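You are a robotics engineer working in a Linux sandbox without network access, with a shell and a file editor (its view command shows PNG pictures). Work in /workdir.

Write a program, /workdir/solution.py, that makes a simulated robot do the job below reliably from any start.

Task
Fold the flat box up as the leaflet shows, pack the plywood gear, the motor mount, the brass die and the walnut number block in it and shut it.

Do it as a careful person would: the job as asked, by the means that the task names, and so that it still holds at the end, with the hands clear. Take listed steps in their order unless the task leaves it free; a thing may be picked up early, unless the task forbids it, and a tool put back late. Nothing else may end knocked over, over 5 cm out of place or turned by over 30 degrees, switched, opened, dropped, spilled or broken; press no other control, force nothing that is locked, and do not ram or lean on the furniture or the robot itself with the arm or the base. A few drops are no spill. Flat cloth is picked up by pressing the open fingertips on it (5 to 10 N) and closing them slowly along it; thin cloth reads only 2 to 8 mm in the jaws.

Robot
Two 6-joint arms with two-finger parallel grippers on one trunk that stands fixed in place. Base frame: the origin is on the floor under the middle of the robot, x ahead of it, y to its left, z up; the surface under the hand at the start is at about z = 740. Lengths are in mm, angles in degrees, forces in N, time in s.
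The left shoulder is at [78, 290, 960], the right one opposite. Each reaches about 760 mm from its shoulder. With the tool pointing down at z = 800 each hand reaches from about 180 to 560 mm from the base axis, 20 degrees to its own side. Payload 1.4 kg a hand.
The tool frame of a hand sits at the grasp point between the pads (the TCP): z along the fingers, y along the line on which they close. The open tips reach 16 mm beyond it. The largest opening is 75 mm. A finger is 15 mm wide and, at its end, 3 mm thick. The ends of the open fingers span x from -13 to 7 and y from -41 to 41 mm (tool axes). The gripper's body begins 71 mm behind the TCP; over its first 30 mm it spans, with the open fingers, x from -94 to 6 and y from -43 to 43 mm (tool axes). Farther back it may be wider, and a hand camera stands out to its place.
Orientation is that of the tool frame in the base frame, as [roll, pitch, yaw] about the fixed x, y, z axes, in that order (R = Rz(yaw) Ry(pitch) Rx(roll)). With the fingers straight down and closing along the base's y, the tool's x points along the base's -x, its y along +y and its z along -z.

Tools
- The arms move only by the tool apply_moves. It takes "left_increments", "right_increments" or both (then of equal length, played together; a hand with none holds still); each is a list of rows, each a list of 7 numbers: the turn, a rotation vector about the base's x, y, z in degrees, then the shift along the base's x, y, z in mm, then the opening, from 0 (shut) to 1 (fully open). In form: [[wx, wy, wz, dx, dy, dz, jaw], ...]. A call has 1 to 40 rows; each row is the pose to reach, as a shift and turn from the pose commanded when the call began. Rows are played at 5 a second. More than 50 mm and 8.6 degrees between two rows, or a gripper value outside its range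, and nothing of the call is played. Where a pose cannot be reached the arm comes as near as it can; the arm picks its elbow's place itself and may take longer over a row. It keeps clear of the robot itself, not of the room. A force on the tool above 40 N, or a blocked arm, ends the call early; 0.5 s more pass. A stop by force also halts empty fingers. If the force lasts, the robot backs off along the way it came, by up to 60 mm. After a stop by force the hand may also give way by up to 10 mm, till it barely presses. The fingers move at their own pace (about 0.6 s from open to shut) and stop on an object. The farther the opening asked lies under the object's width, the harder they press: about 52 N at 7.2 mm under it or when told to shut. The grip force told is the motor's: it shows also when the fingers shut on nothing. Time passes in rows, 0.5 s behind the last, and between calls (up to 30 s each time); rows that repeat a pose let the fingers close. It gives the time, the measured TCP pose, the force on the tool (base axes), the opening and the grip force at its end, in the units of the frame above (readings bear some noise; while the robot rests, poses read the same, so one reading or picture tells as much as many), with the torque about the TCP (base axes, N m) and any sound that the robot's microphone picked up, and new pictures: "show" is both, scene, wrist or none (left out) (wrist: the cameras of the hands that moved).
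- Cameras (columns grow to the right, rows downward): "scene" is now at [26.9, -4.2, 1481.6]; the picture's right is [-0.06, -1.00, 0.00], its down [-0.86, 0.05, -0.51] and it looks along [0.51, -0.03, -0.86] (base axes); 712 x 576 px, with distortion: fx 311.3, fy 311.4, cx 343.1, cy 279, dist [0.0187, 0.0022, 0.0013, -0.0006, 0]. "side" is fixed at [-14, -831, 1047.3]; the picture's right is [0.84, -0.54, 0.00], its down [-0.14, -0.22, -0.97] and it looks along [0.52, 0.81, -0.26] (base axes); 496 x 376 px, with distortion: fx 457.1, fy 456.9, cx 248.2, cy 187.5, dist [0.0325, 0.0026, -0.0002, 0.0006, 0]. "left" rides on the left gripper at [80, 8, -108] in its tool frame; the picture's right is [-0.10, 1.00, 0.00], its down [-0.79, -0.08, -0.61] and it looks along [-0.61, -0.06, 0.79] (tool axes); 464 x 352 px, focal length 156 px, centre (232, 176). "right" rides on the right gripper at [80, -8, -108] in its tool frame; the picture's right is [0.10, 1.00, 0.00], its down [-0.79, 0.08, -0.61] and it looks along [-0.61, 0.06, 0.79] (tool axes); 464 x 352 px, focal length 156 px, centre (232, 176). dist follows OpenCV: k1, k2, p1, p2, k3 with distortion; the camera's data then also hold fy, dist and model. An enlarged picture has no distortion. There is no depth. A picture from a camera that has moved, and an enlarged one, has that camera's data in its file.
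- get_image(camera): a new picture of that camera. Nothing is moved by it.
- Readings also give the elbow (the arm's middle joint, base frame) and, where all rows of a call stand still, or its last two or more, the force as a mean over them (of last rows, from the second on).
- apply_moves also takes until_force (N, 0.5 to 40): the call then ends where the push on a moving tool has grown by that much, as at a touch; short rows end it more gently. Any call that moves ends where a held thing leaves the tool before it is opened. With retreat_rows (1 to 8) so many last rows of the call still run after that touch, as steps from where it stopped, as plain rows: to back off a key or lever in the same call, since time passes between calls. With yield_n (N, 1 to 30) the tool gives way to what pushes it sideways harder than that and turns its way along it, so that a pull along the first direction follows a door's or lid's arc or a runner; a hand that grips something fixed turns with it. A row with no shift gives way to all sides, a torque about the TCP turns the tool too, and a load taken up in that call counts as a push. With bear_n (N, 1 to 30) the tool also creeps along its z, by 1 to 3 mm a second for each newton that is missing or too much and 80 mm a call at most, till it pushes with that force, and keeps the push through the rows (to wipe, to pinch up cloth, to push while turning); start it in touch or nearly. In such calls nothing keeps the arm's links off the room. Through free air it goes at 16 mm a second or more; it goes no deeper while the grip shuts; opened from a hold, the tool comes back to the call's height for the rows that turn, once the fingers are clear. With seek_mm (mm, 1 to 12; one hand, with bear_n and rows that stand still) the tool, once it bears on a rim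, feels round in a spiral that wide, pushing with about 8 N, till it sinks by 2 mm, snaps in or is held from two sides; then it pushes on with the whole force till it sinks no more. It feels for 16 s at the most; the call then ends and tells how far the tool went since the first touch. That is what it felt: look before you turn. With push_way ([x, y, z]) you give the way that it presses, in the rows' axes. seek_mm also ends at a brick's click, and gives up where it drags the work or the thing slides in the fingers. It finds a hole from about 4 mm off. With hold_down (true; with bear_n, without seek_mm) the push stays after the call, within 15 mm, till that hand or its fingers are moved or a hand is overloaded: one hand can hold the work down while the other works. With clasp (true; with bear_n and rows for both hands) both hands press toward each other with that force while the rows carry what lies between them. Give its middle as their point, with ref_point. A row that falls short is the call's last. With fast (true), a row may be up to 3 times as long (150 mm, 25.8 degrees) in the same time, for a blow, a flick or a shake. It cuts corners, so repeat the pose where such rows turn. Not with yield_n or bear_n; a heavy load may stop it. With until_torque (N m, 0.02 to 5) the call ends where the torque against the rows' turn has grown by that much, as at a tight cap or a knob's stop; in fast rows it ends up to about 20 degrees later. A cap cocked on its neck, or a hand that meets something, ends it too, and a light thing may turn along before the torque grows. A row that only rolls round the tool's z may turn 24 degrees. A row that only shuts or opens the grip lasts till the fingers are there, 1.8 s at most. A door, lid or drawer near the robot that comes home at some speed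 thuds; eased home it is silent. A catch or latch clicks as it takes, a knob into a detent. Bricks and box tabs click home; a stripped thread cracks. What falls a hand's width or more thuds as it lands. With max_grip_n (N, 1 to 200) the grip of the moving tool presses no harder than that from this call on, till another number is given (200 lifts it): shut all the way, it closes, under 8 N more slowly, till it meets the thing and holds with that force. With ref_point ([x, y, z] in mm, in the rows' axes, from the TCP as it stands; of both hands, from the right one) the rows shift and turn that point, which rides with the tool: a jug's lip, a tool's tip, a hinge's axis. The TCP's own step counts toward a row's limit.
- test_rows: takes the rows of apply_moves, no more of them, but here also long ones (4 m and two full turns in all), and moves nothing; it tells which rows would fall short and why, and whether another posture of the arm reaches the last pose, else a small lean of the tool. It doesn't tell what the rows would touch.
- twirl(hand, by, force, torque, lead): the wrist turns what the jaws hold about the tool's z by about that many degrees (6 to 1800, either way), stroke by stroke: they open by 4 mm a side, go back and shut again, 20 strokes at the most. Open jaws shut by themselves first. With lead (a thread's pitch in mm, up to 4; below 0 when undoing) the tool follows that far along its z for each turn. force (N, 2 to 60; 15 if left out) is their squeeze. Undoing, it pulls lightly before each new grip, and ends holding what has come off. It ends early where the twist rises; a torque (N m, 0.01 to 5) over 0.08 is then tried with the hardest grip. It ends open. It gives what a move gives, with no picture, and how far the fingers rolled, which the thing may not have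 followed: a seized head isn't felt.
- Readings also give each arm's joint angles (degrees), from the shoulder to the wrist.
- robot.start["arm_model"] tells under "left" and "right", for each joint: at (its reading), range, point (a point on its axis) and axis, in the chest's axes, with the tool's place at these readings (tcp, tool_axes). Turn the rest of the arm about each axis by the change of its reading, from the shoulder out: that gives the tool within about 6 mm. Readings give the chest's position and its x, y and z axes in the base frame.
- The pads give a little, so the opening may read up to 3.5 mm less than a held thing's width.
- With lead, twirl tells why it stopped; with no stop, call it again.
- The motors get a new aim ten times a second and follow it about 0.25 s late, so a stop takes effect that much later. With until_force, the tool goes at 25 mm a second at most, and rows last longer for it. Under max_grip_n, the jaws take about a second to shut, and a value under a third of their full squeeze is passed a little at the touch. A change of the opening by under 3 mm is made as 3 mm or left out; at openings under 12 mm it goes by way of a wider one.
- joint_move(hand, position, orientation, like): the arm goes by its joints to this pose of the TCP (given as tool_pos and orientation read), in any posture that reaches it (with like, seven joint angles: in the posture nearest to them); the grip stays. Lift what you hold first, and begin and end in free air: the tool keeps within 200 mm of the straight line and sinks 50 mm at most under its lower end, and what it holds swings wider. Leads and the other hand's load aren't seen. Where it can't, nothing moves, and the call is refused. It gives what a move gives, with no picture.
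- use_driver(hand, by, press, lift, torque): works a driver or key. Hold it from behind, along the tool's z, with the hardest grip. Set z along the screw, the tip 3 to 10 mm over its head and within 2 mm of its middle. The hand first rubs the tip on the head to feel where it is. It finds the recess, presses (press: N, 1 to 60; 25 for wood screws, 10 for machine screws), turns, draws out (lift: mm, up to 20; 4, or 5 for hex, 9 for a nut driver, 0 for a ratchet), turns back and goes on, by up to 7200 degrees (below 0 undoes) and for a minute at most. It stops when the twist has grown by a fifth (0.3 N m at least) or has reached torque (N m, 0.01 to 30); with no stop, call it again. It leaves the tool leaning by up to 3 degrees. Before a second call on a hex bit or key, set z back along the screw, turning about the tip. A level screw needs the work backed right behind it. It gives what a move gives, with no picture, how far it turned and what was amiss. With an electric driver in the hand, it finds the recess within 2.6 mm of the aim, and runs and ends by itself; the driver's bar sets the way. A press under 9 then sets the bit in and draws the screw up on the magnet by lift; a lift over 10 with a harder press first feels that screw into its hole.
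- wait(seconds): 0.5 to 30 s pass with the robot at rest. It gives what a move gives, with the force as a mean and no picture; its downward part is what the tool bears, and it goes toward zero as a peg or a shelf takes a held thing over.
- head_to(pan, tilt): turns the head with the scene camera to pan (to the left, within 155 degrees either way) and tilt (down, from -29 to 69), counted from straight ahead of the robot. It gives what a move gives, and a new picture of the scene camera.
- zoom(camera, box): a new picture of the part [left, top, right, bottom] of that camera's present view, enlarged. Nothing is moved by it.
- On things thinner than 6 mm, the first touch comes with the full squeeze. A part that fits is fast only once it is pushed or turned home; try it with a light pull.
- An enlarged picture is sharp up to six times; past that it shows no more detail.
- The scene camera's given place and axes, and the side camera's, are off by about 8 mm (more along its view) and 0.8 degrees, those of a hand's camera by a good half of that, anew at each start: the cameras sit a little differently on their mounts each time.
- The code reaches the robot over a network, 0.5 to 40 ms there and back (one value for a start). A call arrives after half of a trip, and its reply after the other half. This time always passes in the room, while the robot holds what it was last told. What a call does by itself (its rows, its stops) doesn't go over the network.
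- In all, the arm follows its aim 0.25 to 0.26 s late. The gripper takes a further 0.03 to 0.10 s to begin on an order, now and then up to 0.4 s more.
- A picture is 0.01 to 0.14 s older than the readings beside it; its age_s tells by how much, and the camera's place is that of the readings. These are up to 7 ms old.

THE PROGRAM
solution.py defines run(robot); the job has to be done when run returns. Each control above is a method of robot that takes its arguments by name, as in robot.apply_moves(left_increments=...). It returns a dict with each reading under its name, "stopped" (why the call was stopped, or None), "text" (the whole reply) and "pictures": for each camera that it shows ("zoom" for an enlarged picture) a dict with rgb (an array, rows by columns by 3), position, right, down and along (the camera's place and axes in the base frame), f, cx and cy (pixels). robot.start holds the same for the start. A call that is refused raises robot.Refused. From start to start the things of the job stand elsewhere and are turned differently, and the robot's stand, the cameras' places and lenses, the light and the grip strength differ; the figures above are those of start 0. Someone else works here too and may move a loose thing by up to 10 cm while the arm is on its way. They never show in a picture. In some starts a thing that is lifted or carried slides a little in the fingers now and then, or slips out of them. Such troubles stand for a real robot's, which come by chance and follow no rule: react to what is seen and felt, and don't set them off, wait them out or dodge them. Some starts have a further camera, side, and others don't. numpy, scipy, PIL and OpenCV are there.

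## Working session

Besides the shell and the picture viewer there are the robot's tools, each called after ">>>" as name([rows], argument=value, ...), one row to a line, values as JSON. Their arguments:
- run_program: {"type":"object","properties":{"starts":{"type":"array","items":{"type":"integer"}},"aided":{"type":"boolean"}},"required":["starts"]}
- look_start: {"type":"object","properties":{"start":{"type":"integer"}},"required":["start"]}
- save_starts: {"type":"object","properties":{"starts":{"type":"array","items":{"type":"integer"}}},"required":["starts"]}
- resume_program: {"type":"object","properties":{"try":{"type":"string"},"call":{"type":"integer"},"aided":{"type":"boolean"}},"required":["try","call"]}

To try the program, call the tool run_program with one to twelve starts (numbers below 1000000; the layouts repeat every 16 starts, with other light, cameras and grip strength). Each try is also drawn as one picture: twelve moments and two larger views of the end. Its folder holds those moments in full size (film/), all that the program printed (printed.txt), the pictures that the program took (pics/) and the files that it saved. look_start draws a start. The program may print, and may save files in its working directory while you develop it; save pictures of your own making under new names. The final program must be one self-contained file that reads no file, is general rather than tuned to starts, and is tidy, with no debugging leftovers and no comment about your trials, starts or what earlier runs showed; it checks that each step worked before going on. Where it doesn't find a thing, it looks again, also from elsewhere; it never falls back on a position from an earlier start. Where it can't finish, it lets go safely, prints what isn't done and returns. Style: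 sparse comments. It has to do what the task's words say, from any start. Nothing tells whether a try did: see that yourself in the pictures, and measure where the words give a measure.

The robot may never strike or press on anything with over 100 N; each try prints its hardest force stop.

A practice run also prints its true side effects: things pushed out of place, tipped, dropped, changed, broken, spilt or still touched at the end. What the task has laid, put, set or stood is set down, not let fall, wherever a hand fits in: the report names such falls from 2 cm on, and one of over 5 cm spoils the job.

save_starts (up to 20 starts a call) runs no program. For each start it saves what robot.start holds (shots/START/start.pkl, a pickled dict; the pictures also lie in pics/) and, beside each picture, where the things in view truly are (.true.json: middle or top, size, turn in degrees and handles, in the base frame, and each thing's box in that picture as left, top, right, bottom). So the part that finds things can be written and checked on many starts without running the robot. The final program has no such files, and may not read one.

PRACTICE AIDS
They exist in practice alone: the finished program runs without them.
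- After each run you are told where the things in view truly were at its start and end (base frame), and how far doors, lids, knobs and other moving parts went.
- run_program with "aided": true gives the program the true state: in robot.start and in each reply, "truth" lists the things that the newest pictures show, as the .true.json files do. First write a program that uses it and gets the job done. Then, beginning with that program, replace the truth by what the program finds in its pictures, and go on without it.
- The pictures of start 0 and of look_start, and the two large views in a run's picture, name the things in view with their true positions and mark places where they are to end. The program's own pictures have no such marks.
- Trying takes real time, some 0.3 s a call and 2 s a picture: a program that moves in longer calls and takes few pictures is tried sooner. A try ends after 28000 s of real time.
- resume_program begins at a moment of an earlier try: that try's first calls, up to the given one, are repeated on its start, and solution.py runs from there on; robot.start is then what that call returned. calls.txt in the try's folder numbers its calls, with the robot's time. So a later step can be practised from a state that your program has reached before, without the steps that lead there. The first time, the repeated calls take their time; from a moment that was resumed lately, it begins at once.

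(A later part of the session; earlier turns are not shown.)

```bash
cd /workdir/dev; cat plan.py fold.py
```

```text
PANEL_BOUNDS = {name: (outline(name, -CARD / 2).min(0), outline(name, CARD / 2).max(0)) for name in PANELS}
PARKS = [vec(a, b, c, d, 90, 0) for a in (-5, -25, -45, -70) for b, c, d in ((5, 95, 65), (-20, 90, 70))]


class Stroke:
    """Ways of doing one thing with one hand: tool poses [way, step], and for each step the opening, push and box."""

    def __init__(self, T, opening, boxes, pushes=None, touched=(), cost=0.0, notes=None):
        self.T, self.boxes, self.touched = T, boxes, touched
        self.opening = np.broadcast_to(opening, T.shape[:2])
        self.pushes = np.broadcast_to(np.zeros(3) if pushes is None else pushes, T.shape[:2] + (3,))
        self.cost = np.broadcast_to(cost, len(T))
        self.notes = notes


class Way:
    def __init__(self, stroke, side, index, score, q):
        self.side, self.score, self.q = side, score, q
        self.T, self.opening, self.pushes = stroke.T[index], stroke.opening[index], stroke.pushes[index]
        self.note = stroke.notes[index] if stroke.notes is not None else None
        self.balls = arm_balls(side, q, self.opening)


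class Room:
    """What stands round the box, as blocks (pose, low corner, high corner)."""

    def __init__(self):
        self.blocks = {}

    def slack(self, balls, boxes, touched=()):
        """The least clearance beyond what is needed, in mm."""
        slack = trunk_gap(balls) - 14
        height = balls[..., 2] - RADII - TABLE_Z
        slack = np.minimum(slack, np.where(IS_TIP, 8 * (height + 2.5), np.where(IS_FINGER, 4 * height, height - 10)).min(-1))
        for name, (T, low, high) in self.blocks.items():
            gap = block_gap(seen_from(T, balls), low, high) - RADII
            near = 99 if name in touched else 2 * (gap - 3)
            slack = np.minimum(slack, np.where(IS_FINGER, near, gap - 10).min(-1))
        balls, radii, finger = balls[..., :HAND_BALLS + 5, :], RADII[:HAND_BALLS + 5], IS_FINGER[:HAND_BALLS + 5]
        for name, T in boxes.items():
            gap = block_gap(seen_from(T, balls), *PANEL_BOUNDS[name]) - radii
            near = 99 if name in touched else 4 * (gap - 0.5)
            slack = np.minimum(slack, np.where(finger, near, gap - 5).min(-1))
        return slack

    def ways(self, stroke, sides=tuple(SIGN), count=12):
        """The best of a stroke's ways, for each hand."""
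        found = []
        for side in sides:
            q = many_ik(side, stroke.T)
            room = 2 * (joint_room(q).min(1) - 5)
            room[np.abs(np.diff(q, axis=1)).max((1, 2), initial=0) > 100] = -1
            keep = np.flatnonzero(room > 0)
            q, room, opening, pushes = q[keep], room[keep], stroke.opening[keep], stroke.pushes[keep]
            slack = np.minimum(room, self.slack(arm_balls(side, q, opening), stroke.boxes, stroke.touched).min(1))
            if pushes.any():
                driven = q + deflection(side, q, pushes)
                slack = np.minimum(slack, trunk_gap(arm_balls(side, driven, opening)).min(1) - 12)
                slack = np.minimum(slack, 2 * (joint_room(driven).min(1) - 3))
            score = np.minimum(slack, 12) + 0.1 * np.minimum(room, 40) - stroke.cost[keep] - np.maximum(80 - q[..., 2].min(1), 0) / 8
            for i in [i for i in np.argsort(-score) if slack[i] > 0][:count]:
                found.append(Way(stroke, side, keep[i], score[i], q[i]))
        return sorted(found, key=lambda way: -way.score)

    def pair(self, work, hold):
        """The best way of working together with a way of holding by the other hand."""
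        holds, best = self.ways(hold, count=60), None
        for way in self.ways(work):
            others = [h for h in holds if h.side != way.side]
            if not others or best and way.score + others[0].score < best[0]:
                continue
            pressed = np.array([h.balls[-1] for h in others])
            gaps = arms_gap(pressed[:, None], way.balls[None]).min(1) - 22
            for other, gap in zip(others, gaps):
                score = way.score + other.score + min(gap - 25, 0) / 2
                if gap > 0 and (not best or score > best[0]):
                    best = score, way, other
        return best

    def route(self, side, start, goal, opening, other, boxes, load=None):
        """Joint angles to pass through on a free way from start to goal, or None."""
        def slack(q):
            balls = arm_balls(side, q, opening)
            spare = np.minimum(self.slack(balls, boxes) - 6, arms_gap(balls, other) - 16)
            spare = np.minimum(spare, 2 * (balls[..., IS_TIP, 2].min(-1) - TABLE_Z - 25))
            return np.minimum(spare, 4 * (joint_room(q) - 3))

        ends = np.minimum(slack(np.array([start, goal])) - 3, 0)

        def free(a, b):
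            q = np.linspace(a, b, int(np.abs(b - a).max() / 2) + 2)
            near_start, near_goal = (np.abs(q - end).max(1) < 12 for end in (start, goal))
            return (slack(q) >= np.minimum(ends[0] * near_start, ends[1] * near_goal)).all()

        if free(start, goal):
            return [goal]
        rng = np.random.default_rng(0)
        raised = [many_ik(side, lifted(fk(side, q), (0, 0, z))) for q in (start, goal) for z in (40, 90)]
        around = [end + rng.normal(0, 1, (25, 6)) * (12, 12, 15, 20, 15, 20) for end in (start, goal, (start + goal) / 2)]
        stops = np.concatenate([raised, PARKS, *around])
        stops = stops[slack(stops) > 4]
        length = lambda a, b: np.abs((a - b) * (1.3, 1.3, 1, 0.7, 0.6, 0.4)).max()
        stops = sorted(stops, key=lambda q: length(start, q) + length(q, goal))[:40]
        firsts, lasts = [], []
        for q in stops:
            first, last = free(start, q), free(q, goal)
            if first and last:
                return [q, goal]
            firsts += [q] * int(first)
            lasts += [q] * int(last)
        for a, b in sorted(((a, b) for a in firsts for b in lasts), key=lambda ab: length(start, ab[0]) + length(*ab) + length(ab[1], goal))[:80]:
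            if free(a, b):
                return [a, b, goal]


def leanings(most, count, seed=0):
    """Orientations with the fingers within so many degrees of straight down, and their tilts."""
    rng = np.random.default_rng(seed)
    tilt, toward, yaw = most * rng.random(count) ** 0.7, rng.uniform(0, 360, count), rng.uniform(0, 360, count)
    return turns(2, toward) @ turns(1, tilt) @ turns(2, yaw - toward) @ DOWN, tilt


def box_states(box, angles, changes):
    """Each panel's poses for a list of changes to the angles."""
    states = [panel_poses(box, {**angles, **change}) for change in changes]
    return {name: np.array([state[name] for state in states]) for name in PANELS}


class Mover(Rig):
    """Brings the hands to where they work, round whatever is in the way."""

    def __init__(self, robot):
        super().__init__(robot)
        self.room = Room()

    def balls(self, side):
        arm = self.arms[side]
        return arm_balls(side, many_ik(side, arm.aimed()), 75 * arm.jaw)

    def try_go(self, side, goal, opening):
        arm = self.arms[side]
        start = many_ik(side, arm.aimed())
        stops = self.room.route(side, start, goal, max(opening, 75 * arm.jaw), self.balls(OTHER[side]), self.belief.panels())
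        if stops is None:
            return False
        path = []
        for a, b in zip([start] + stops, stops):
            n = int(np.abs((b - a) * (1.2, 1.2, 1, 0.8, 0.8, 0.7)).max() / 5.5) + 1
            path += [fk(side, q) for q in np.linspace(a, b, n + 1)[1:]]
        self.play({side: path + path[-1:]}, {side: opening / 75}, free=True)
        return True

    def park(self, side, clear_of=None):
        for q in PARKS:
            balls = arm_balls(side, q, 75)
            if self.room.slack(balls, self.belief.panels()) > 15 and (clear_of is None or arms_gap(balls, clear_of).min() > 35):
                if self.try_go(side, q, 75 * self.arms[side].jaw):
                    return
        raise Trouble('the %s arm has nowhere to go' % side)

    def make_room(self, way):
        if arms_gap(self.balls(OTHER[way.side]), way.balls).min() < 30:
            self.park(OTHER[way.side], way.balls)

    def go(self, way):
        if not self.try_go(way.side, way.q[0], way.opening[0]):
            self.park(OTHER[way.side], way.balls)
            if not self.try_go(way.side, way.q[0], way.opening[0]):
                raise Trouble('there is no free way for the %s hand' % way.side)

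    def follow(self, side, T, opening=None, pushes=None, mm=14.0, **options):
        """Passes through these poses from where the hand is, in short rows."""
        arm = self.arms[side]
        T = np.reshape(T, (-1, 4, 4))
        opening = np.broadcast_to(75 * arm.jaw if opening is None else opening, len(T))
        pushes = np.broadcast_to(np.zeros(3) if pushes is None else pushes, (len(T), 3))
        path, jaws, forces, last = [], [], [], (arm.aimed(), 75 * arm.jaw, arm.push)
        for step in zip(T, opening, pushes):
            part = line(last[0], step[0], mm, 7)
            path += part
            jaws += list(np.linspace(last[1], step[1], len(part) + 1)[1:] / 75)
            forces += list(np.linspace(last[2], step[2], len(part) + 1)[1:])
            last = step
        self.play({side: path}, {side: np.clip(jaws, 0, 1)}, {side: forces}, **options)


FLAP_LENGTH = {'side+': 50.5, 'side-': 50.5, 'wing+': 42.6, 'wing-': 42.6, 'flap': 42.3, 'inner': 48.2}
FLAP_SPAN = {'side+': (-55, 55), 'side-': (-55, 55), 'wing+': (-250, -198), 'wing-': (198, 250), 'flap': (-50, 50),
             'inner': (-16, 16)}


def crease_frame(panels, name):
    """x along the crease, y outward over the flat panel, z up from its parent."""
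    parent, point, out, _ = PANELS[name]
    return panels[parent] @ pose(np.c_[np.cross(vec(*out, 0), UP), vec(*out, 0), UP], (*point, 0))


def sprung(angle):
    """Where a crease comes to rest after being bent that far."""
    return max(0.55 * (angle - 9), 0)


def rim(name, angle):
    return (rx(angle) @ vec(0, FLAP_LENGTH[name], -CARD / 2))[1:] - (0, CARD / 2)


def landing(pin, wide, roll, press, angle, high):
    return ([(pin, z, roll, wide, 0, angle) for z in (max(high + 20, 42), 7, 3, 0)]
            + [(pin, 0, roll, wide, press * k, angle) for k in (0.5, 1)])


def prise_steps(name, start, most):
    """One finger pins the card at the crease, the other grips the flap's edge, and the hand rolls it up.
    Rows: the inner finger's place and height, the hand's roll, the opening, the push and the flap's angle."""
    length = FLAP_LENGTH[name]
    steps = landing(-8, length + 12, -3.2, 18, start, rim(name, start)[1])
    wide = rim(name, start)[0] + 3
    for roll in np.r_[-3.4, -3.4, -1.5, -1.5, np.linspace(2, most, int(most / 6.5) + 1), [most] * 4]:
        steps.append((-4, 0, roll, wide, 18, start + 1.06 * (roll + 3.4)))
    rest = sprung(steps[-1][-1])
    steps += [(-4, 0, most, wide + 14, 14, rest), (-4, 0, most - 6, wide + 20, 6, rest), (-7, 8, most - 12, wide + 20, 0, rest),
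              (-8, 26, most / 2, wide + 20, 0, rest), (-8, rim(name, rest)[1] + 26, most / 3, wide + 20, 0, rest)]
    return np.array(steps, float)


def bend_steps(name, start, most):
    """The jaws close on a raised flap and bend it inward as far as it goes. Rows as above."""
    edge = rim(name, start)
    pin = max(-22, edge[0] + 6 - 75)
    steps = landing(pin, edge[0] + 6 - pin, -3, 16, start, edge[1])
    turn = max(start, min(start + 24, 50))
    grip = edge[1] + 0.05 * (edge[0] - pin)
    for angle in np.r_[start, np.linspace(start + 4, turn + 4, 4), np.linspace(turn + 12, 90 + most, 8)]:
        span = rim(name, angle) - (pin + 2, 0)
        if angle < turn + 5:
            rolled = roll = np.degrees(np.arctan2(span[1], span[0]) - np.arcsin(grip / np.linalg.norm(span)))
        else:
            roll = np.interp(angle, (turn + 4, 90 + most), (rolled, most))
        wide = (rx(-roll) @ vec(0, *span))[1] - 2
        steps.append((pin + 2, 0, roll, wide, 16, angle))
    steps += [(-12, 0, most, 9, 8, angle), (-3.5, 0, most, 0, 5, angle), (-3.5, 0, most, 0, 5, angle)]
    steps += [(-3.5, 0, most * 0.7, 22, 8, 95), (-3.5, 0, most * 0.3, 32, 6, 76), (-7, 8, 0, 38, 0, 76), (-8, 68, 0, 38, 0, 76)]
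    return np.array(steps, float)


def fork_stroke(box, angles, name, steps, only=None):
    inner, z, roll, opening, press, angle = steps.T
    notes = only or [(along, flip, pitch) for along in np.linspace(*FLAP_SPAN[name], 5) for flip in (0, 180)
                     for pitch in (-24, -12, 0, 12, 24)]
    along, flip, pitch = np.array(notes, float).T[..., None]
    R = turns(0, roll) @ turns(1, pitch) @ turns(2, flip) @ DOWN
    zero = np.zeros(R.shape[:2])
    pin = np.stack([along + zero, inner + zero, CARD / 2 + z + 2.5 * np.maximum(np.sin(np.radians(roll)), 0) + zero], -1)
    middle = np.stack([zero, opening / 2 + zero, 5.5 * np.abs(np.sin(np.radians(pitch))) + zero], -1)
    T = crease_frame(panel_poses(box, angles), name) @ tip_poses(R, pin + (turns(0, roll) @ middle[..., None])[..., 0])
    touched = (name, PANELS[name][0], 'front') if name == 'inner' else (name, PANELS[name][0])
    return Stroke(T, opening, box_states(box, angles, [{name: a} for a in angle]), -np.outer(press, UP), touched,
                  np.abs(pitch[:, 0]) / 3 + np.abs(along[:, 0] - np.mean(FLAP_SPAN[name])) / 40, notes)


def against(panel, name, spot, R, sign):
    """Poses of the shut fingers as they touch a panel at a spot, pushing along its normal times sign."""
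    local = np.swapaxes(panel[..., :3, :3], -1, -2) @ R
    points = SHUT_FINGERS @ np.swapaxes(local, -1, -2)
    low, high = PANEL_BOUNDS[name]
    flat = points[..., :2] + spot[..., None, :]
    over = ((flat > low[:2] - 1) & (flat < high[:2] + 1)).all(-1)
    depth = np.where(over, sign * points[..., 2], -9).max(-1)
    tip = np.concatenate([np.broadcast_to(spot, depth.shape + (2,)), -sign * (depth[..., None] + CARD / 2)], -1)
    return panel @ tip_poses(local, tip), depth


def hover(T, height=78):
    tip = T[..., 2, 3] + 16 * T[..., 2, 2] - FLOOR_Z
    return lifted(T, np.maximum(height - tip, 30)[..., None] * UP)


def sweep_stroke(box, angles, name, spots, changes, back, sign=1, follow=(0,), tilt=50, only=None):
    """The shut fingers push a panel through these changes of the angles, and leave it as it springs back."""
    boxes = box_states(box, angles, [changes[0]] * 2 + changes + [back] * 3)
    panel = boxes[name]
    if only:
        R, spot, share = (np.array(column) for column in zip(*only))
    else:
        rng = np.random.default_rng(1)
        R = box[:3, :3] @ leanings(tilt, 900)[0]
        spot, share = np.array(spots, float)[rng.integers(len(spots), size=len(R))], rng.choice(follow, len(R))
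    turned = np.cumsum([vec(0, 0, 0)] + [rotvec(b[:3, :3] @ a[:3, :3].T) for a, b in zip(panel, panel[1:])], 0)
    turned -= turned[2:-3].mean(0)
    along = Rotation.from_rotvec(np.radians(share[:, None, None] * turned).reshape(-1, 3)).as_matrix()
    T, depth = against(panel, name, spot[:, None], along.reshape(len(R), -1, 3, 3) @ R[:, None], sign)
    for i, off in ((0, 8), (1, 8), (-2, 6), (-1, 6)):
        T[:, i] = lifted(T[:, i], -sign * off * panel[i, :3, 2])
    T[:, 0], T[:, -1] = hover(T[:, 0]), hover(T[:, -1])
    cost = 0.5 * np.maximum(depth[:, -4] - 5, 0) + 0.3 * np.maximum(depth.max(1) - 10, 0) + 6 * (1 + R[:, 2, 2])
    return Stroke(T, 0, boxes, None, (name,), cost, list(zip(R, spot, share)))


def hold_stroke(boxes, name, low, high, press=10, only=None):
    """The shut fingers pin a panel that lies on the table, clear of all these states of the box."""
    panel = boxes[name][0]
    if only:
        R, spot = (np.array(column) for column in zip(*only))
    else:
        R = panel[:3, :3] @ leanings(45, 1200, 2)[0]
        spot = np.random.default_rng(3).uniform(low, high, (len(R), 2))
    T = against(panel, name, spot, R, -1)[0]
    picks = np.linspace(0, len(boxes[name]) - 1, 5).astype(int)
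    T = np.stack([hover(T), lifted(T, 6 * UP)] + [T] * len(picks), 1)
    pushes = -np.outer([0, 0] + [press] * len(picks), UP)
    boxes = {key: states[np.r_[0, 0, picks]] for key, states in boxes.items()}
    return Stroke(T, 0, boxes, pushes, (name,), 10 * (1 + R[:, 2, 2]), list(zip(R, spot)))


def ear_strokes(box, angles, name, end):
    start, sign = angles[name], np.sign(end - angles[name])
    e, s = (1 if 'front' in name else -1), (1 if name[-1] == '+' else -1)
    spots = [(e * u, s * v) for u in (106, 112) for v in (116, 120)]
    changes = [{name: a} for a in np.linspace(start, end, int(abs(end - start) / 14) + 2)]
    back = {name: end - sign * min(50, abs(end - start))}
    work = lambda box, only=None: sweep_stroke(box, angles, name, spots, changes, back, sign, (0, 0.3), 40, only)
    return work, ('base', (-65, -65), (65, 65))


class Folder(Mover):
    def look(self, side):
        pass

    def reach_flap(self, name, *choices):
        """Brings a hand over a flap. Gives its side and the first of these lists of steps that it can do."""
        for steps in choices:
            plan = lambda only=None: fork_stroke(self.belief.box(), self.belief.angles(), name, steps, only)
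            for way in self.room.ways(plan(), count=1):
                self.make_room(way)
                self.go(way)
                self.look(way.side)
                stroke = plan([way.note])
                return way.side, steps, stroke.T[0], stroke.opening[0], stroke.pushes[0]
        raise Trouble('no hand can reach the ' + name)

    def prise(self, name):
        start = self.belief[name]
        side, steps, T, opening, pushes = self.reach_flap(name, *[prise_steps(name, start, most) for most in (46, 38, 30)])
        self.follow(side, T[:6], opening[:6], pushes[:6], max_grip_n=200)
        self.play({side: T[6:-5]}, {side: (opening[6] - 14) / 75}, {side: pushes[6:-5]}, max_grip_n=16)
        held = self.arms[side].width > opening[6] - 11 and self.reply[side + '_grip_force'] > 3
        tell(self, side, name, 'prised %s' % held, side)
        self.follow(side, T[-5:], opening[-5:], pushes[-5:], max_grip_n=200)
        self.belief.expect(name, steps[-1, -1] if held else start + 3, 4)
        return held

    def bend(self, name, hold=6):
        side, steps, T, opening, pushes = self.reach_flap(name, bend_steps(name, self.belief[name], 34))
        self.follow(side, T[:-4], opening[:-4], pushes[:-4])
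        tell(self, side, name, 'bent', side)
        self.robot.wait(seconds=hold)
        self.follow(side, T[-4:], opening[-4:], pushes[-4:])
        self.belief.expect(name, 74, 4)
        return side

    def sweep(self, work, grip):
        stroke = work(self.belief.box())
        best = self.room.pair(stroke, hold_stroke(stroke.boxes, *grip))
        if not best:
            raise Trouble('no way to hold and fold')
        _, way, holder = best
        self.make_room(holder)
        self.go(holder)
        self.look(holder.side)
        hold = hold_stroke(work(self.belief.box(), [way.note]).boxes, *grip, only=[holder.note])
        self.follow(holder.side, hold.T[0, :4], 0, np.r_[np.zeros((3, 3)), hold.pushes[0, 3:4]])
        self.go(way)
        self.look(way.side)
        self.follow(way.side, work(self.belief.box(), [way.note]).T[0], 0)
        self.follow(holder.side, hold.T[0, 2::-1], 0)
        self.look(way.side)
        return way, holder
```

```bash
cd /workdir/dev; cat vision.py belief.py
```

```text
CARD_TINT, TABLE_TINT = 0.47, -0.31


def log_tint(rgb):
    return np.log((rgb[..., 0] + 3) / (rgb[..., 2] + 3))


def white_point(picture, grey_pixels):
    """The camera's colour cast, from the robot's grey and the peaks of card and table."""
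    rgb = cv2.blur(picture['rgb'].astype(np.float32), (5, 5))
    tint = log_tint(rgb)[rgb.mean(2) > 45]
    grey = np.median(log_tint(rgb[grey_pixels])) - 0.02
    tries = grey + np.linspace(-0.13, 0.13, 27)
    near = lambda value: np.exp(-0.5 * ((tint[::7] - value) / 0.04) ** 2).sum() + 20
    return tries[np.argmax([near(w + CARD_TINT) * near(w + TABLE_TINT) for w in tries])]


class View:
    def __init__(self, picture, white=0.0):
        self.rgb = picture['rgb'].astype(np.float32)
        axes = np.array([picture['right'], picture['down'], picture['along']], float).T
        self.told = pose(Rotation.from_matrix(axes).as_matrix(), picture['position'])
        self.T = self.told
        self.f = vec(picture['f'], picture.get('fy', picture['f']))
        self.c = vec(picture['cx'], picture['cy']) - 0.5
        self.dist = picture.get('dist')
        self.size = self.rgb.shape[1::-1]
        soft = cv2.GaussianBlur(self.rgb, (0, 0), 0.7)
        soft[..., 0] *= np.exp(-white / 2)
        soft[..., 2] *= np.exp(white / 2)
        self.soft = soft
        self.tint = log_tint(soft)
        self.green = np.log((soft[..., 1] + 3) ** 2 / (soft[..., 0] + 3) / (soft[..., 2] + 3)) / 2
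        self.light = soft.mean(2)
        self.warm = soft[..., 0] - soft[..., 2]

    def pixels(self, local):
        xy = local[..., :2] / np.maximum(local[..., 2:], 1.0)
        if self.dist is not None:
            k1, k2, p1, p2 = self.dist[:4]
            x, y = xy[..., 0], xy[..., 1]
            r2 = np.minimum(x * x + y * y, 4.0)
            gain = 1 + k1 * r2 + k2 * r2 * r2
            xy = np.stack([x * gain + 2 * p1 * x * y + p2 * (r2 + 2 * x * x),
                           y * gain + p1 * (r2 + 2 * y * y) + 2 * p2 * x * y], -1)
        return xy * self.f + self.c

    def project(self, points, T=None):
        return self.pixels(apply(inv(self.T if T is None else T), points))

    def inside(self, px, margin=2):
        return ((px >= margin) & (px <= np.array(self.size) - 1 - margin)).all(-1)

    def sample(self, image, px):
        px = np.atleast_3d(px.astype(np.float32)) if px.ndim == 3 else px.astype(np.float32)[None]
        return cv2.remap(image, px[..., 0], px[..., 1], cv2.INTER_LINEAR)

    def fill(self, mask, corners, value, scale=1):
        local, kept = apply(inv(self.T), corners), []
        for a, b in zip(local, np.roll(local, -1, 0)):
            if a[2] > 15:
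                kept.append(a)
            if (a[2] > 15) != (b[2] > 15):
                kept.append(a + (b - a) * (15 - a[2]) / (b[2] - a[2]))
        if len(kept) > 2:
            px = (self.pixels(np.array(kept)) + 0.5) * scale - 0.5
            cv2.fillPoly(mask, [np.int32(np.round(px * 16))], value, shift=4)

    def silhouette(self, poses, scale=3):
        mask = np.zeros((self.size[1] * scale, self.size[0] * scale), np.uint8)
        for name, T in poses.items():
            for z in (-CARD / 2, 0, CARD / 2):
                self.fill(mask, apply(T, outline(name, z)), 1, scale)
        return mask


def match_rims(view, poses, reach, names=None):
    """Pairs points on the box's outline with the nearest card-to-table edge across it."""
    mask = view.silhouette(poses)
    covered = lambda px: view.sample(mask, (px + 0.5) * 3 - 0.5)[0] > 0
    steps = np.arange(-reach - 3, reach + 3.01, 0.5)
    found = {}
    for name, (points, along) in RIMS.items():
        if names and name not in names:
            continue
        T = inv(view.T) @ poses[name]
        px = view.pixels(apply(T, points))
        tangent = view.pixels(apply(T, points + along)) - px
        normal = tangent[:, ::-1] * (1, -1) / (np.linalg.norm(tangent, axis=1)[:, None] + 1e-9)
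        rise = ((view.pixels(apply(T, points + UP * CARD / 2)) - px) * normal).sum(1)
        gap = (np.abs(rise) + 1.0)[:, None]
        ahead, behind = covered(px + normal * gap), covered(px - normal * gap)
        sign = np.where(ahead, -1.0, 1.0)
        rim = points + UP * CARD / 2 * np.sign(rise * sign)[:, None]
        normal = normal * sign[:, None]
        px = view.pixels(apply(T, rim))
        keep = (ahead != behind) & view.inside(px, 4) & (apply(T, rim)[:, 2] > 40)
        keep &= ~covered(px + normal * 3.5) & covered(px - normal * 3)
        if not keep.any():
            continue
        rim, px, normal = rim[keep], px[keep], normal[keep]
        line = px[:, None] + normal[:, None] * steps[:, None]
        warm, tint = view.sample(view.warm, line), view.sample(view.tint, line)
        drop = warm[:, 4:-8] - warm[:, 8:-4]
        valid = (tint[:, :-12] > CARD_TINT - 0.2) & (tint[:, 12:] < TABLE_TINT + 0.22)
        valid &= view.inside(line[:, :-12], 0) & view.inside(line[:, 12:], 0)
        score = drop * valid / (1 + (steps[6:-6] / reach) ** 2)
        best = score.argmax(1)
        rows = np.flatnonzero(score.max(1) > 4)
        if not len(rows):
            continue
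        window = best[rows, None] + np.arange(1, 12)
        fall = np.maximum(warm[rows[:, None], window - 1] - warm[rows[:, None], window + 1], 0) ** 2
        shift = (fall * steps[window]).sum(1) / (fall.sum(1) + 1e-9)
        found[name] = rim[rows], normal[rows], px[rows] + normal[rows] * shift[:, None]
    return found


def rim_errors(view, T, poses, found):
    back = inv(T)
    errors = [((view.pixels(apply(back @ poses[name], rim)) - seen) * normal).sum(1)
              for name, (rim, normal, seen) in found.items()]
    return np.concatenate(errors) if errors else np.zeros(0)


def robust_step(errors, x, spread, scale, rounds=3):
    """Gauss-Newton with Cauchy weights and a normal prior round zero."""
    weigh = 0.3 / scale ** 2
    for _ in range(rounds):
        e = errors(x)
        J = np.array([(errors(x + d) - e) / d.sum() for d in np.diag(np.full(len(x), 0.01))]).T
        step = np.zeros(len(x))
        for _ in range(4):
            w = weigh / (1 + ((e + J @ step) / scale) ** 2) ** 2
            H = J.T @ (J * w[:, None]) + np.diag(spread ** -2.0)
            step = -np.linalg.solve(H, J.T @ (w * e) + x / spread ** 2)
        x = x + step
    return x, H


def fit_rims(views, state, spread, reaches=(14, 8, 4, 3), names=None):
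    """Fits state(x) -> (panel poses, camera poses) to the pictures. Gives x, its information and the count of good points."""
    x = np.zeros(len(spread))

    def errors(x):
        poses, cameras = state(x)
        return np.concatenate([rim_errors(v, T, poses, f) for v, T, f in zip(views, cameras, found)])

    for reach in reaches:
        poses, cameras = state(x)
        for view, T in zip(views, cameras):
            view.T = T
        found = [match_rims(view, poses, reach, names) for view in views]
        x, H = robust_step(errors, x, np.asarray(spread, float), max(reach / 2.5, 0.8), 2)
    for view, T, f in zip(views, state(x)[1], found):
        view.T, view.found = T, f
    return x, H, int((np.abs(errors(x)) < 1).sum())


def nudge(x):
    return pose(rot(x[3:6]), x[:3])


def find_blank(view):
    """The flat blank's place and heading in a wide view, and how well it fits."""
    cell = 5.0
    xs, ys = np.arange(-350, 1150, cell), np.arange(-950, 950, cell)
    px = view.project(np.stack(np.meshgrid(xs, ys, [TABLE_Z + CARD], indexing='ij'), -1)[:, :, 0])
    tint, green = view.sample(view.tint, px), view.sample(view.green, px)
    card = (np.abs(tint - CARD_TINT - 0.03) < 0.17) & (green > -0.02)
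    votes = (card * 1.0 - (tint < TABLE_TINT + 0.14)) * view.inside(px) - 0.15 * ~card
    best = (-np.inf,)
    for heading in range(-180, 180, 3):
        shape = np.zeros((161, 161), np.uint8)
        for name in PANELS:
            corners = outline(name) @ rz(heading).T / cell + 80
            cv2.fillPoly(shape, [np.int32(corners[:, 1::-1] * 16)], 1, shift=4)
        template = 2.0 * shape - cv2.dilate(shape, np.ones((11, 11), np.uint8))
        score = cv2.matchTemplate(votes.astype(np.float32), template.astype(np.float32), cv2.TM_CCORR)
        i, j = np.unravel_index(score.argmax(), score.shape)
        best = max(best, (score[i, j] / shape.sum(), xs[i + 80], ys[j + 80], heading))
    return vec(*best[1:]), best[0]


def grey_pixels(name, picture):
    if name != 'scene':
        return np.s_[-32:-2, 200:270]
    view = View(picture)
    px = view.project(np.stack(np.meshgrid(np.linspace(-40, 140, 12), np.linspace(-400, 400, 40), [850.0]), -1).reshape(-1, 3))
    px = px[view.inside(px)].astype(int)
    return px[:, 1], px[:, 0]


CREASES = [name for name in PANELS if name != 'base']
OTHER = {'left': 'right', 'right': 'left'}
CAMERA_IN_TOOL = {'left': pose(rz(95.6) @ rx(-37.8), (80, 8, -108)),
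                  'right': pose(rz(84.4) @ rx(-37.8), (80, -8, -108))}
# Joint zeros, camera mount, sag per N m, arm mount, play in the gears.
ARM_SPREAD = np.r_[[2.0] * 6, [3.0] * 3, [0.4] * 3, 0.1, 0.15, 0.6, 1.0, [3.0] * 3, [0.5] * 3, [0.12] * 6]
ARM_MEAN = np.r_[np.zeros(12), 0.08, 0.08, 0.7, 1.0, np.zeros(6), [0.08] * 6]


def joint_loads(side, q):
    """Gravity's torque on each joint, roughly, less that of an ordinary posture."""
    shoulder, elbow, pitch, wrist, T = chain(side, q)
    Z = rz(SIGN[side] * q[0])
    across, bend = Z[:, 1], SIGN[side] * (Z @ ry(q[1] + q[2] + q[3]))[:, 0]
    masses = vec(1.2, 1.0, 0.45, 0.4, 0.65) * 0.00981
    centres = np.array([(shoulder + elbow) / 2, (elbow + pitch) / 2, (pitch + wrist) / 2, wrist,
                        wrist + 56 * T[:3, 2]])

    def torque(point, axis, first):
        arm = masses[first:] @ (centres[first:] - point)
        return arm[0] * axis[1] - arm[1] * axis[0]

    return vec(0, torque(shoulder, across, 0) - 8, torque(elbow, across, 1) - 5, torque(pitch, across, 2),
               torque(wrist, bend, 4), 0)


def true_tool(side, errors, q, lag=np.zeros(6)):
    sag = np.r_[0, errors[12:16], 0] * joint_loads(side, q)
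    q = q + errors[:6] + sag + errors[22:28] * np.tanh(3 * lag)
    root = pose(p=arm_root(side))
    return root @ nudge(errors[16:22]) @ inv(root) @ fk(side, q)


class Belief:
    """One Gaussian over the errors of arms and cameras, the box's place and its creases."""
    parts = {'left': slice(0, 28), 'right': slice(28, 56), 'scene': slice(56, 62), 'box': slice(62, 65),
             'creases': slice(65, 65 + len(CREASES))}

    def __init__(self, box):
        self.x = np.r_[ARM_MEAN, ARM_MEAN, np.zeros(6), box, np.zeros(len(CREASES))]
        self.P = np.diag(np.r_[ARM_SPREAD, ARM_SPREAD, 5, 5, 9, 0.7, 0.7, 0.7, 30, 30, 5,
                               np.full(len(CREASES), 0.02)] ** 2)

    def __getitem__(self, name):
        if name in CREASES:
            return self.x[65 + CREASES.index(name)]
        return self.x[self.parts[name]]

    def box(self):
        return box_pose(*self['box'])

    def angles(self):
        return dict(zip(CREASES, self['creases']))

    def panels(self):
        return panel_poses(self.box(), self.angles())

    def spread(self, name):
        i = 65 + CREASES.index(name)
        return np.sqrt(self.P[i, i])

    def expect(self, name, angle, spread):
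        i = 65 + CREASES.index(name)
        self.x[i] = angle
        self.P[i, :] = self.P[:, i] = 0
        self.P[i, i] = spread ** 2

    def loosen(self, shift, turn):
        self.P[62:65, 62:65] += np.diag(vec(shift, shift, turn) ** 2)

    def camera(self, view, errors):
        if view.name == 'scene':
            return view.told @ nudge(errors)
        return true_tool(view.name, errors, view.q, view.lag) @ CAMERA_IN_TOOL[view.name] @ nudge(errors[6:12])

    def observe(self, view, reaches=(10, 6, 4, 3)):
        """Updates the belief with the box's outline in a picture. Gives the count of points that fit."""
        own = np.arange(len(self.x))[self.parts[view.name]]
        loose = [i for i in range(62, len(self.x)) if self.P[i, i] > 0.05 ** 2]
        n = len(self.x)
        jitter = vec(0.5, 0.5, 0.4, 0.1, 0.1, 0.1) * (0.3 if view.name == 'scene' else 1)
        prior = np.zeros((n + 6, n + 6))
        prior[:n, :n], prior[n:, n:] = np.linalg.inv(self.P), np.diag(jitter ** -2)
        x0 = np.r_[self.x, np.zeros(6)]
        x = x0.copy()
        poses_at = lambda x: panel_poses(box_pose(*x[62:65]), dict(zip(CREASES, x[65:n])))
        for reach in reaches:
            mount = self.camera(view, x[own])
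            view.T, poses = mount @ nudge(x[n:]), poses_at(x)
            found = match_rims(view, poses, reach)
            e = rim_errors(view, view.T, poses, found)
            J = np.zeros((len(e), n + 6))
            for k, d in enumerate(np.eye(6) * 0.01):
                J[:, n + k] = (rim_errors(view, view.T @ nudge(d), poses, found) - e) / 0.01
            for i, d in zip(own, np.eye(len(own)) * 0.01):
                D = inv(mount) @ self.camera(view, x[own] + d)
                J[:, i] = J[:, n:] @ np.r_[D[:3, 3], np.degrees([D[2, 1], D[0, 2], D[1, 0]])] / 0.01
            for i in loose:
                J[:, i] = (rim_errors(view, view.T, poses_at(x + np.eye(n + 6)[i] * 0.01), found) - e) / 0.01
            step = np.zeros(n + 6)
            for scale in np.geomspace(reach, max(reach / 3.5, 0.8), 6):
                w = 0.4 / max(reach / 3.5, 0.8) ** 2 / (1 + ((e + J @ step) / scale) ** 2) ** 2
                H = J.T @ (J * w[:, None]) + prior
                step = -np.linalg.solve(H, J.T @ (w * e) + prior @ (x - x0))
            x += step
        view.T, view.found = self.camera(view, x[own]) @ nudge(x[n:]), found
        view.surprise = (x - x0) @ prior @ (x - x0)
        self.x, self.P = x[:n], np.linalg.inv(H)[:n, :n]
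        return int((np.abs(e + J @ step) < 1).sum())
```

```bash
cd /workdir/dev; cat hooks.py dev.py e7.py e3.py build.py see.py olib.py lib.py off.py
```

```text
import pickle, os
from PIL import Image
np.set_printoptions(precision=1, suppress=True, linewidth=200)
_OUT = open('log.txt', 'w')
_T0 = time.time()
SHORT = {'right side': 'side+', 'left side': 'side-', 'right front ear': 'front_ear+', 'left front ear': 'front_ear-',
         'right back ear': 'back_ear+', 'left back ear': 'back_ear-', 'front wall': 'front', 'wall top': 'top',
         'inner wall': 'inner', 'back wall': 'back', 'lid': 'lid', 'lid flap': 'flap', 'right lid wing': 'wing+',
         'left lid wing': 'wing-'}


def log(*a):
    print(*a, file=_OUT, flush=True)


class Spy:
    def __init__(self, robot, calls=0):
        self._r, self.start, self.Refused, self.calls, self.t = robot, robot.start, robot.Refused, calls, 0
        self.truth = {}
        self.take(robot.start)

    def take(self, r):
        self.t = r.get('t') or self.t
        self.fresh = {t['name']: t for t in r.get('truth', [])}
        self.truth.update(self.fresh)
        for l in r['text'].split('\n'):
            if not l.startswith(('t:', 'left_', 'right_', 'chest', 'head', 'taken')) and 'joints allow' not in l and 'times;' not in l:
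                log('   >>', self.calls, l[:300])

    def __getattr__(self, name):
        def call(**k):
            self.calls += 1
            r = getattr(self._r, name)(**k)
            self.take(r)
            return r
        return call

    def state(self):
        b = self.fresh.get('flat box')
        s = f"box {b['centre']} {b['yaw'] - 90} tilt {b['tilt']} " if b else ''
        return s + ' '.join(f"{SHORT[n[9:]]}={t['now']:.1f}" for n, t in self.fresh.items() if n[9:] in SHORT and t['now'])


def save(rig, tag):
    robot, rig.robot = rig.robot, None
    reply, rig.reply = rig.reply, None
    pickle.dump(_state(rig), open(f'state_{robot.calls}.pkl', 'wb'))
    rig.robot, rig.reply = robot, reply
    log(f'== {tag}: call {robot.calls} t {robot.t} wall {time.time() - _T0:.0f}')


def _state(o):
    if type(o).__name__ in globals() and hasattr(o, '__dict__') and type(o).__module__ == Spy.__module__:
        return ('obj', type(o).__name__, id(o), {k: _state(v) for k, v in o.__dict__.items()})
    if isinstance(o, dict):
        return {k: _state(v) for k, v in o.items()}
    return o


def _unstate(o, seen):
    if isinstance(o, tuple) and len(o) == 4 and isinstance(o[0], str) and o[0] == 'obj':
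        if o[2] not in seen:
            seen[o[2]] = object.__new__(globals()[o[1]])
            seen[o[2]].__dict__.update({k: _unstate(v, seen) for k, v in o[3].items()})
        return seen[o[2]]
    if isinstance(o, dict):
        return {k: _unstate(v, seen) for k, v in o.items()}
    return o


def restore(robot):
    import base64, zlib
    rig = _unstate(pickle.loads(zlib.decompress(base64.b64decode(SAVED))), {})
    rig.robot, rig.reply = Spy(robot, SAVED_CALL), robot.start
    return rig


_SHOTS = [0]


def snap(rig, tag, point=(0, 0, 30), half=170, cams=('side', 'scene')):
    """Development close-ups of a point given in the box's frame."""
    X = apply(rig.belief.box(), point)
    for cam in cams:
        if cam in SIGN:
            p = rig.robot.get_image(camera=cam)['pictures'][cam]
        else:
            if cam not in rig.robot.start['pictures']:
                rig.robot.start['pictures'][cam] = rig.robot.get_image(camera=cam)['pictures'][cam]
            v = View(rig.robot.start['pictures'][cam])
            c = v.project(X); h = half * v.f[0] / apply(inv(v.T), X)[2]; k = v.size[1] / v.size[0]
            box = [max(0, c[0] - h), max(0, c[1] - h * k), min(v.size[0], c[0] + h), min(v.size[1], c[1] + h * k)]
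            p = rig.robot.zoom(camera=cam, box=[int(b) for b in box])['pictures']['zoom']
        im = cv2.resize(p['rgb'], (464, 360), interpolation=cv2.INTER_AREA)
        im = np.clip(im * (125.0 / im.mean()), 0, 255).astype(np.uint8)
        cv2.putText(im, tag, (4, 18), 0, 0.6, (255, 255, 0), 2)
        _SHOTS[0] += 1
        Image.fromarray(im).save(f'snap_{_SHOTS[0]:03d}.jpg', quality=90)
        log(f'   [{_SHOTS[0]}] {tag} {cam}:', rig.robot.state())


_DATA = []


def where(rig, side, tag=''):
    arm = rig.arms[side]; B = inv(rig.belief.box())
    _DATA.append((side, arm.q, arm.lag(), rig.reply[side + '_contact_force'], rig.reply[side + '_wrist_torque']))
    pickle.dump(_DATA, open('data.pkl', 'wb'))
    T, A = B @ arm.tool(), B @ arm.aimed()
    log(f'   {tag} {side} tip {apply(T, (0, 0, 16))} aim {apply(A, (0, 0, 16))} rot {rotvec(T[:3, :3] @ A[:3, :3].T)} lag {arm.lag()} '
        f'F {B[:3, :3] @ rig.reply[side + "_contact_force"]} w {arm.width}')


def peek(rig, tag='', cam='scene'):
    rig.robot.get_image(camera=cam)
    log('   *', tag, rig.robot.state())
def leaflet_block(a,b):
    a,b=vec(*a,740),vec(*b,740); e=unit(b-a); o=np.cross(UP,e)
    return pose(np.c_[e,o,UP]@rx(63),(a+b)/2),vec(-210,0,-60),vec(210,297,0)
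def tang(rig,n): return {SHORT.get(k[9:]):t.get('now') for k,t in rig.robot.truth.items()}.get(n)
class Cheat(Folder):
    def look(self,side,tag=''):
        self.robot.get_image(camera='scene')
        for n in CREASES:
            a=tang(self,n)
            if a is not None: self.belief.expect(n,a,0.01)
        b=self.robot.truth['flat box']
        self.belief.x[62:65]=self.off+vec(*b['centre'][:2],b['yaw']-90)
        log('   look',self.robot.t,self.robot.state())
def cheat(robot):
    rig=restore(robot); rig.__class__=Cheat
    if not hasattr(rig,'room'):
        rig.room=Room(); rig.room.blocks['leaflet']=leaflet_block((684,-188),(374,-490))
        rig.robot.get_image(camera='scene')
        for n,t in rig.robot.truth.items():
            if not n.startswith('flat'): rig.room.blocks[n]=(pose(rz(t['yaw']),t['centre']),-vec(*t['size'])/2,vec(*t['size'])/2)
        for a in rig.arms.values(): a.push=np.zeros(3)
        b=rig.robot.truth['flat box']; log(b, rig.belief['box'])
        rig.off=rig.belief['box']-vec(*b['centre'][:2],b['yaw']-90)
    return rig
def tell(rig,side,name,tag='',cam=None):
    arm=rig.arms[side]; C=crease_frame(rig.belief.panels(),name)
    T=inv(C)@arm.tool(); ab=sorted([apply(T,(0,s*arm.width/2,16)) for s in (-1,1)],key=lambda p:p[1]); rep=rig.reply
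    if cam: rig.robot.get_image(camera=cam)
    log('     ',tag,'tips',ab[0][1:],ab[1][1:],'grip',rep[side+'_grip_force'],'w',arm.width,'F',C[:3,:3].T@rep[side+'_contact_force'],'M',C[:3,:3].T@rep[side+'_wrist_torque']*10,tang(rig,name) if cam else '')
def fork(C,along,flip,pin,tip,z=0,pitch=0):
    d=vec(*tip)-(pin,CARD/2); w=np.linalg.norm(d); roll=np.degrees(np.arctan2(d[1],d[0]))
    return C@tip_poses(rx(roll)@ry(pitch)@rz(flip)@DOWN,vec(along,pin,CARD/2+z+2.5*max(0,np.sin(np.radians(roll))))+rx(roll)@vec(0,w/2,0)),w
def fork_tip(L,pin,a,roll,off=0):
    e=vec(np.cos(np.radians(roll)),np.sin(np.radians(roll))); n=vec(-e[1],e[0])
    pts=np.array([(rx(a)@vec(0,r,-CARD/2))[1:] for r in np.linspace(0,L,200)])-(pin,CARD/2)
    w=(pts@e)[pts@n>=-0.01].max()+off
    return vec(pin,CARD/2)+w*e
def run(robot):
    rig=cheat(robot)
    side=rig.bend('side-',3); rig.look(side)
    side=rig.bend('side-',10); rig.look(side)
    for i in range(4):
        held=rig.prise('side+'); rig.look(side)
        if held: break
    side=rig.bend('side+',10); rig.look(side)
    snap(rig,'sides',cams=(side,'side'))
    save(rig,'sides')
DOWN=ry(180)
def tip_pose(R,p): return pose(R,np.asarray(p,float)-R@vec(0,0,16))
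def run(robot):
    robot=Spy(robot); rig=Rig(robot); bel=rig.belief
    v=rig.view('scene',robot.start['pictures']['scene'])
    bel.x[62:65]=find_blank(v)[0]
    log(bel.observe(v),bel['box'])
    for side in SIGN: log(bel.observe(rig.view(side,robot.start['pictures'][side]),(24,14,8,4,3)),bel['box'])
    rng=np.random.default_rng(2)
    park={'left':pose(DOWN,[300,330,950]),'right':pose(rz(-40)@DOWN,[270,-390,960])}
    for side in ('right','left'):
        rig.play({OTHER[side]:rig.joint_line(OTHER[side],park[OTHER[side]])},free=True)
        if side=='left': log('scene',bel.observe(rig.picture('scene')))
        P=[]; B=bel.box()
        while len(P)<10:
            p=apply(B,[rng.uniform(-20,160),rng.uniform(-60,130),rng.uniform(60,150)])
            if p[0]<290: continue
            az=np.degrees(np.arctan2(*(p-arm_root(side))[1::-1]))
            R=rz(az)@ry(rng.uniform(-35,15))@rx(rng.uniform(-25,25))@rz(rng.uniform(-90,90))@DOWN
            T=pose(R,p); q,m=ik(side,T)
            if m<8 or q[2]<35: continue
            pts=apply(T,[[90,0,-118],[-95,0,-50],[-44,0,-166]])
            if pts[:,0].min()<215 or apply(inv(B),pts)[:,1].min()<-110: continue
            if np.dot(unit(B[:3,3]-apply(T,[80,0,-108])),R@[-.61,0,.79])<0.75: continue
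            P.append((q[5],T))
        P.sort(key=lambda a:a[0]); P=P[::2]+P[1::2][::-1]
        for _,T in P:
            rig.play({side:rig.joint_line(side,T)+[T]},free=True)
            a=rig.arms[side]; before=a.tool(); v=rig.picture(side); n=bel.observe(v,(16,8,4,3))
            log(side,'track',before[:3,3]-T[:3,3],'corr',a.tool()[:3,3]-before[:3,3],n,round(v.surprise),bel['box'])
    for side in SIGN: log(side,bel[side].round(2).tolist())
    save(rig,'calibrated')
import sys,glob,base64,zlib,os
# usage: build.py main.py [run call]
os.chdir('/workdir/dev')
mods=open('modules.txt').read().split()
src=''.join(open(m+'.py').read() for m in mods)+open('hooks.py').read()+open('dev.py').read()
if len(sys.argv)>2:
    d=glob.glob(f'/workdir/runs/{int(sys.argv[2]):03d}_*')[0]
    src+=f"\nSAVED_CALL={int(sys.argv[3])}\nSAVED={base64.b64encode(zlib.compress(open(f'{d}/state_{sys.argv[3]}.pkl','rb').read()))!r}\n"
src+='\n\n'+open(sys.argv[1]).read()
src+='''
_run=run
def run(robot):
    try: _run(robot)
    except Exception:
        import traceback; log(traceback.format_exc()[-1500:]); print('exception')
'''
compile(src,'s','exec'); open('/workdir/solution.py','w').write(src)
import sys,glob,os
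from off import *
d=sorted(glob.glob('/workdir/runs/*'))[-1] if sys.argv[1]=='last' else glob.glob(f'/workdir/runs/{int(sys.argv[1]):03d}_*')[0]
f=sorted(glob.glob(d+'/snap_*.jpg'))
if len(sys.argv)>3: f=f[int(sys.argv[2])-1:int(sys.argv[3])]
elif len(sys.argv)>2: f=[f[int(i)-1] for i in sys.argv[2].split(',')]
else: print(d); print(open(d+'/log.txt').read())
if f: montage(f[:12],min(4,len(f)),'/tmp/a.png',1 if len(f)<=3 else 0.8)
else: Image.new('RGB',(8,8)).save('/tmp/a.png')
from lib import *
import os
os.chdir('/tmp')
exec(open('/workdir/dev/hooks.py').read()); exec(open('/workdir/dev/dev.py').read())
def load(run,call):
    d=glob.glob(f'/workdir/runs/{run:03d}_*')[0]
    return _unstate(pickle.load(open(f'{d}/state_{call}.pkl','rb')),{})
def wrench(side,q,dq):
    J=np.zeros((6,6)); T=fk(side,q)
    for j in range(6):
        D=fk(side,q+np.eye(6)[j]*0.01); J[:3,j]=(D[:3,3]-T[:3,3])/1000/np.radians(0.01); J[3:,j]=rotvec(D[:3,:3]@T[:3,:3].T)/0.01
    return np.linalg.solve(J.T,STIFFNESS*dq)
import sys; sys.path.insert(0,'/workdir/dev')
from off import *
for _f in open('/workdir/dev/modules.txt').read().split():
    exec(compile(open(f'/workdir/dev/{_f}.py').read(),_f+'.py','exec'))
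np.set_printoptions(precision=2,suppress=True,linewidth=200)
def overlay(view,poses,k=2,gain=1.4,found=True):
    im=cv2.resize(np.clip(view.rgb*gain,0,255).astype(np.uint8),None,fx=k,fy=k,interpolation=cv2.INTER_CUBIC)
    for n,T in poses.items():
        c=outline(n,CARD/2)
        for a,b in zip(c,np.roll(c,-1,0)):
            X=apply(inv(view.T)@T,np.linspace(a,b,8)); X=X[X[:,2]>20]
            if len(X)>1: cv2.polylines(im,[np.int32(((view.pixels(X)+.5)*k-.5)*16)],False,(255,0,0),1,cv2.LINE_AA,4)
    if found:
      for n,(rim,nor,seen) in getattr(view,'found',{}).items():
        for s in seen: cv2.circle(im,tuple(np.int32(((s+.5)*k-.5)*16)),24,(0,255,0),-1,cv2.LINE_AA,4)
    return im
import json,pickle,glob
import numpy as np, cv2
from PIL import Image
def start(i): return pickle.load(open(f'/workdir/shots/{i}/start.pkl','rb'))
def truth(i):
    T={}
    for f in glob.glob(f'/workdir/shots/{i}/pics/*.true.json'):
        for t in json.load(open(f))['things']: T[t['name']]=t
    return T
def loadpic(path):
    p=json.load(open(path.replace('.png','.json')))
    p={k:(np.array(v) if isinstance(v,list) else v) for k,v in p.items()}
    p['rgb']=np.array(Image.open(path).convert('RGB'))
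    return p
def proj(p,X):
    X=np.asarray(X,float)-p['position']
    z=X@p['along']; x=X@p['right']/z; y=X@p['down']/z
    if 'dist' in p:
        k1,k2,p1,p2,k3=p['dist']; r2=x*x+y*y; g=1+k1*r2+k2*r2**2+k3*r2**3
        x,y=x*g+2*p1*x*y+p2*(r2+2*x*x), y*g+p1*(r2+2*y*y)+2*p2*x*y
    u=np.stack([p['f']*x+p['cx'],p.get('fy',p['f'])*y+p['cy']],-1)
    u[z<1]=-1e4
    return u
def rect(p,X):
    u=proj(p,X).astype(np.float32)
    return cv2.remap(p['rgb'],u[...,0],u[...,1],cv2.INTER_LINEAR)
def montage(ims,cols,path,scale=1):
    ims=[np.array(Image.open(i).convert('RGB')) if isinstance(i,str) else i for i in ims]
    if scale!=1: ims=[cv2.resize(i,None,fx=scale,fy=scale,interpolation=cv2.INTER_AREA) for i in ims]
    h=max(i.shape[0] for i in ims); w=max(i.shape[1] for i in ims)
    M=np.zeros((h*((len(ims)+cols-1)//cols),w*cols,3),np.uint8)
    for k,i in enumerate(ims): M[k//cols*h:k//cols*h+i.shape[0],k%cols*w:k%cols*w+i.shape[1]]=i
    Image.fromarray(M).save(path)
```

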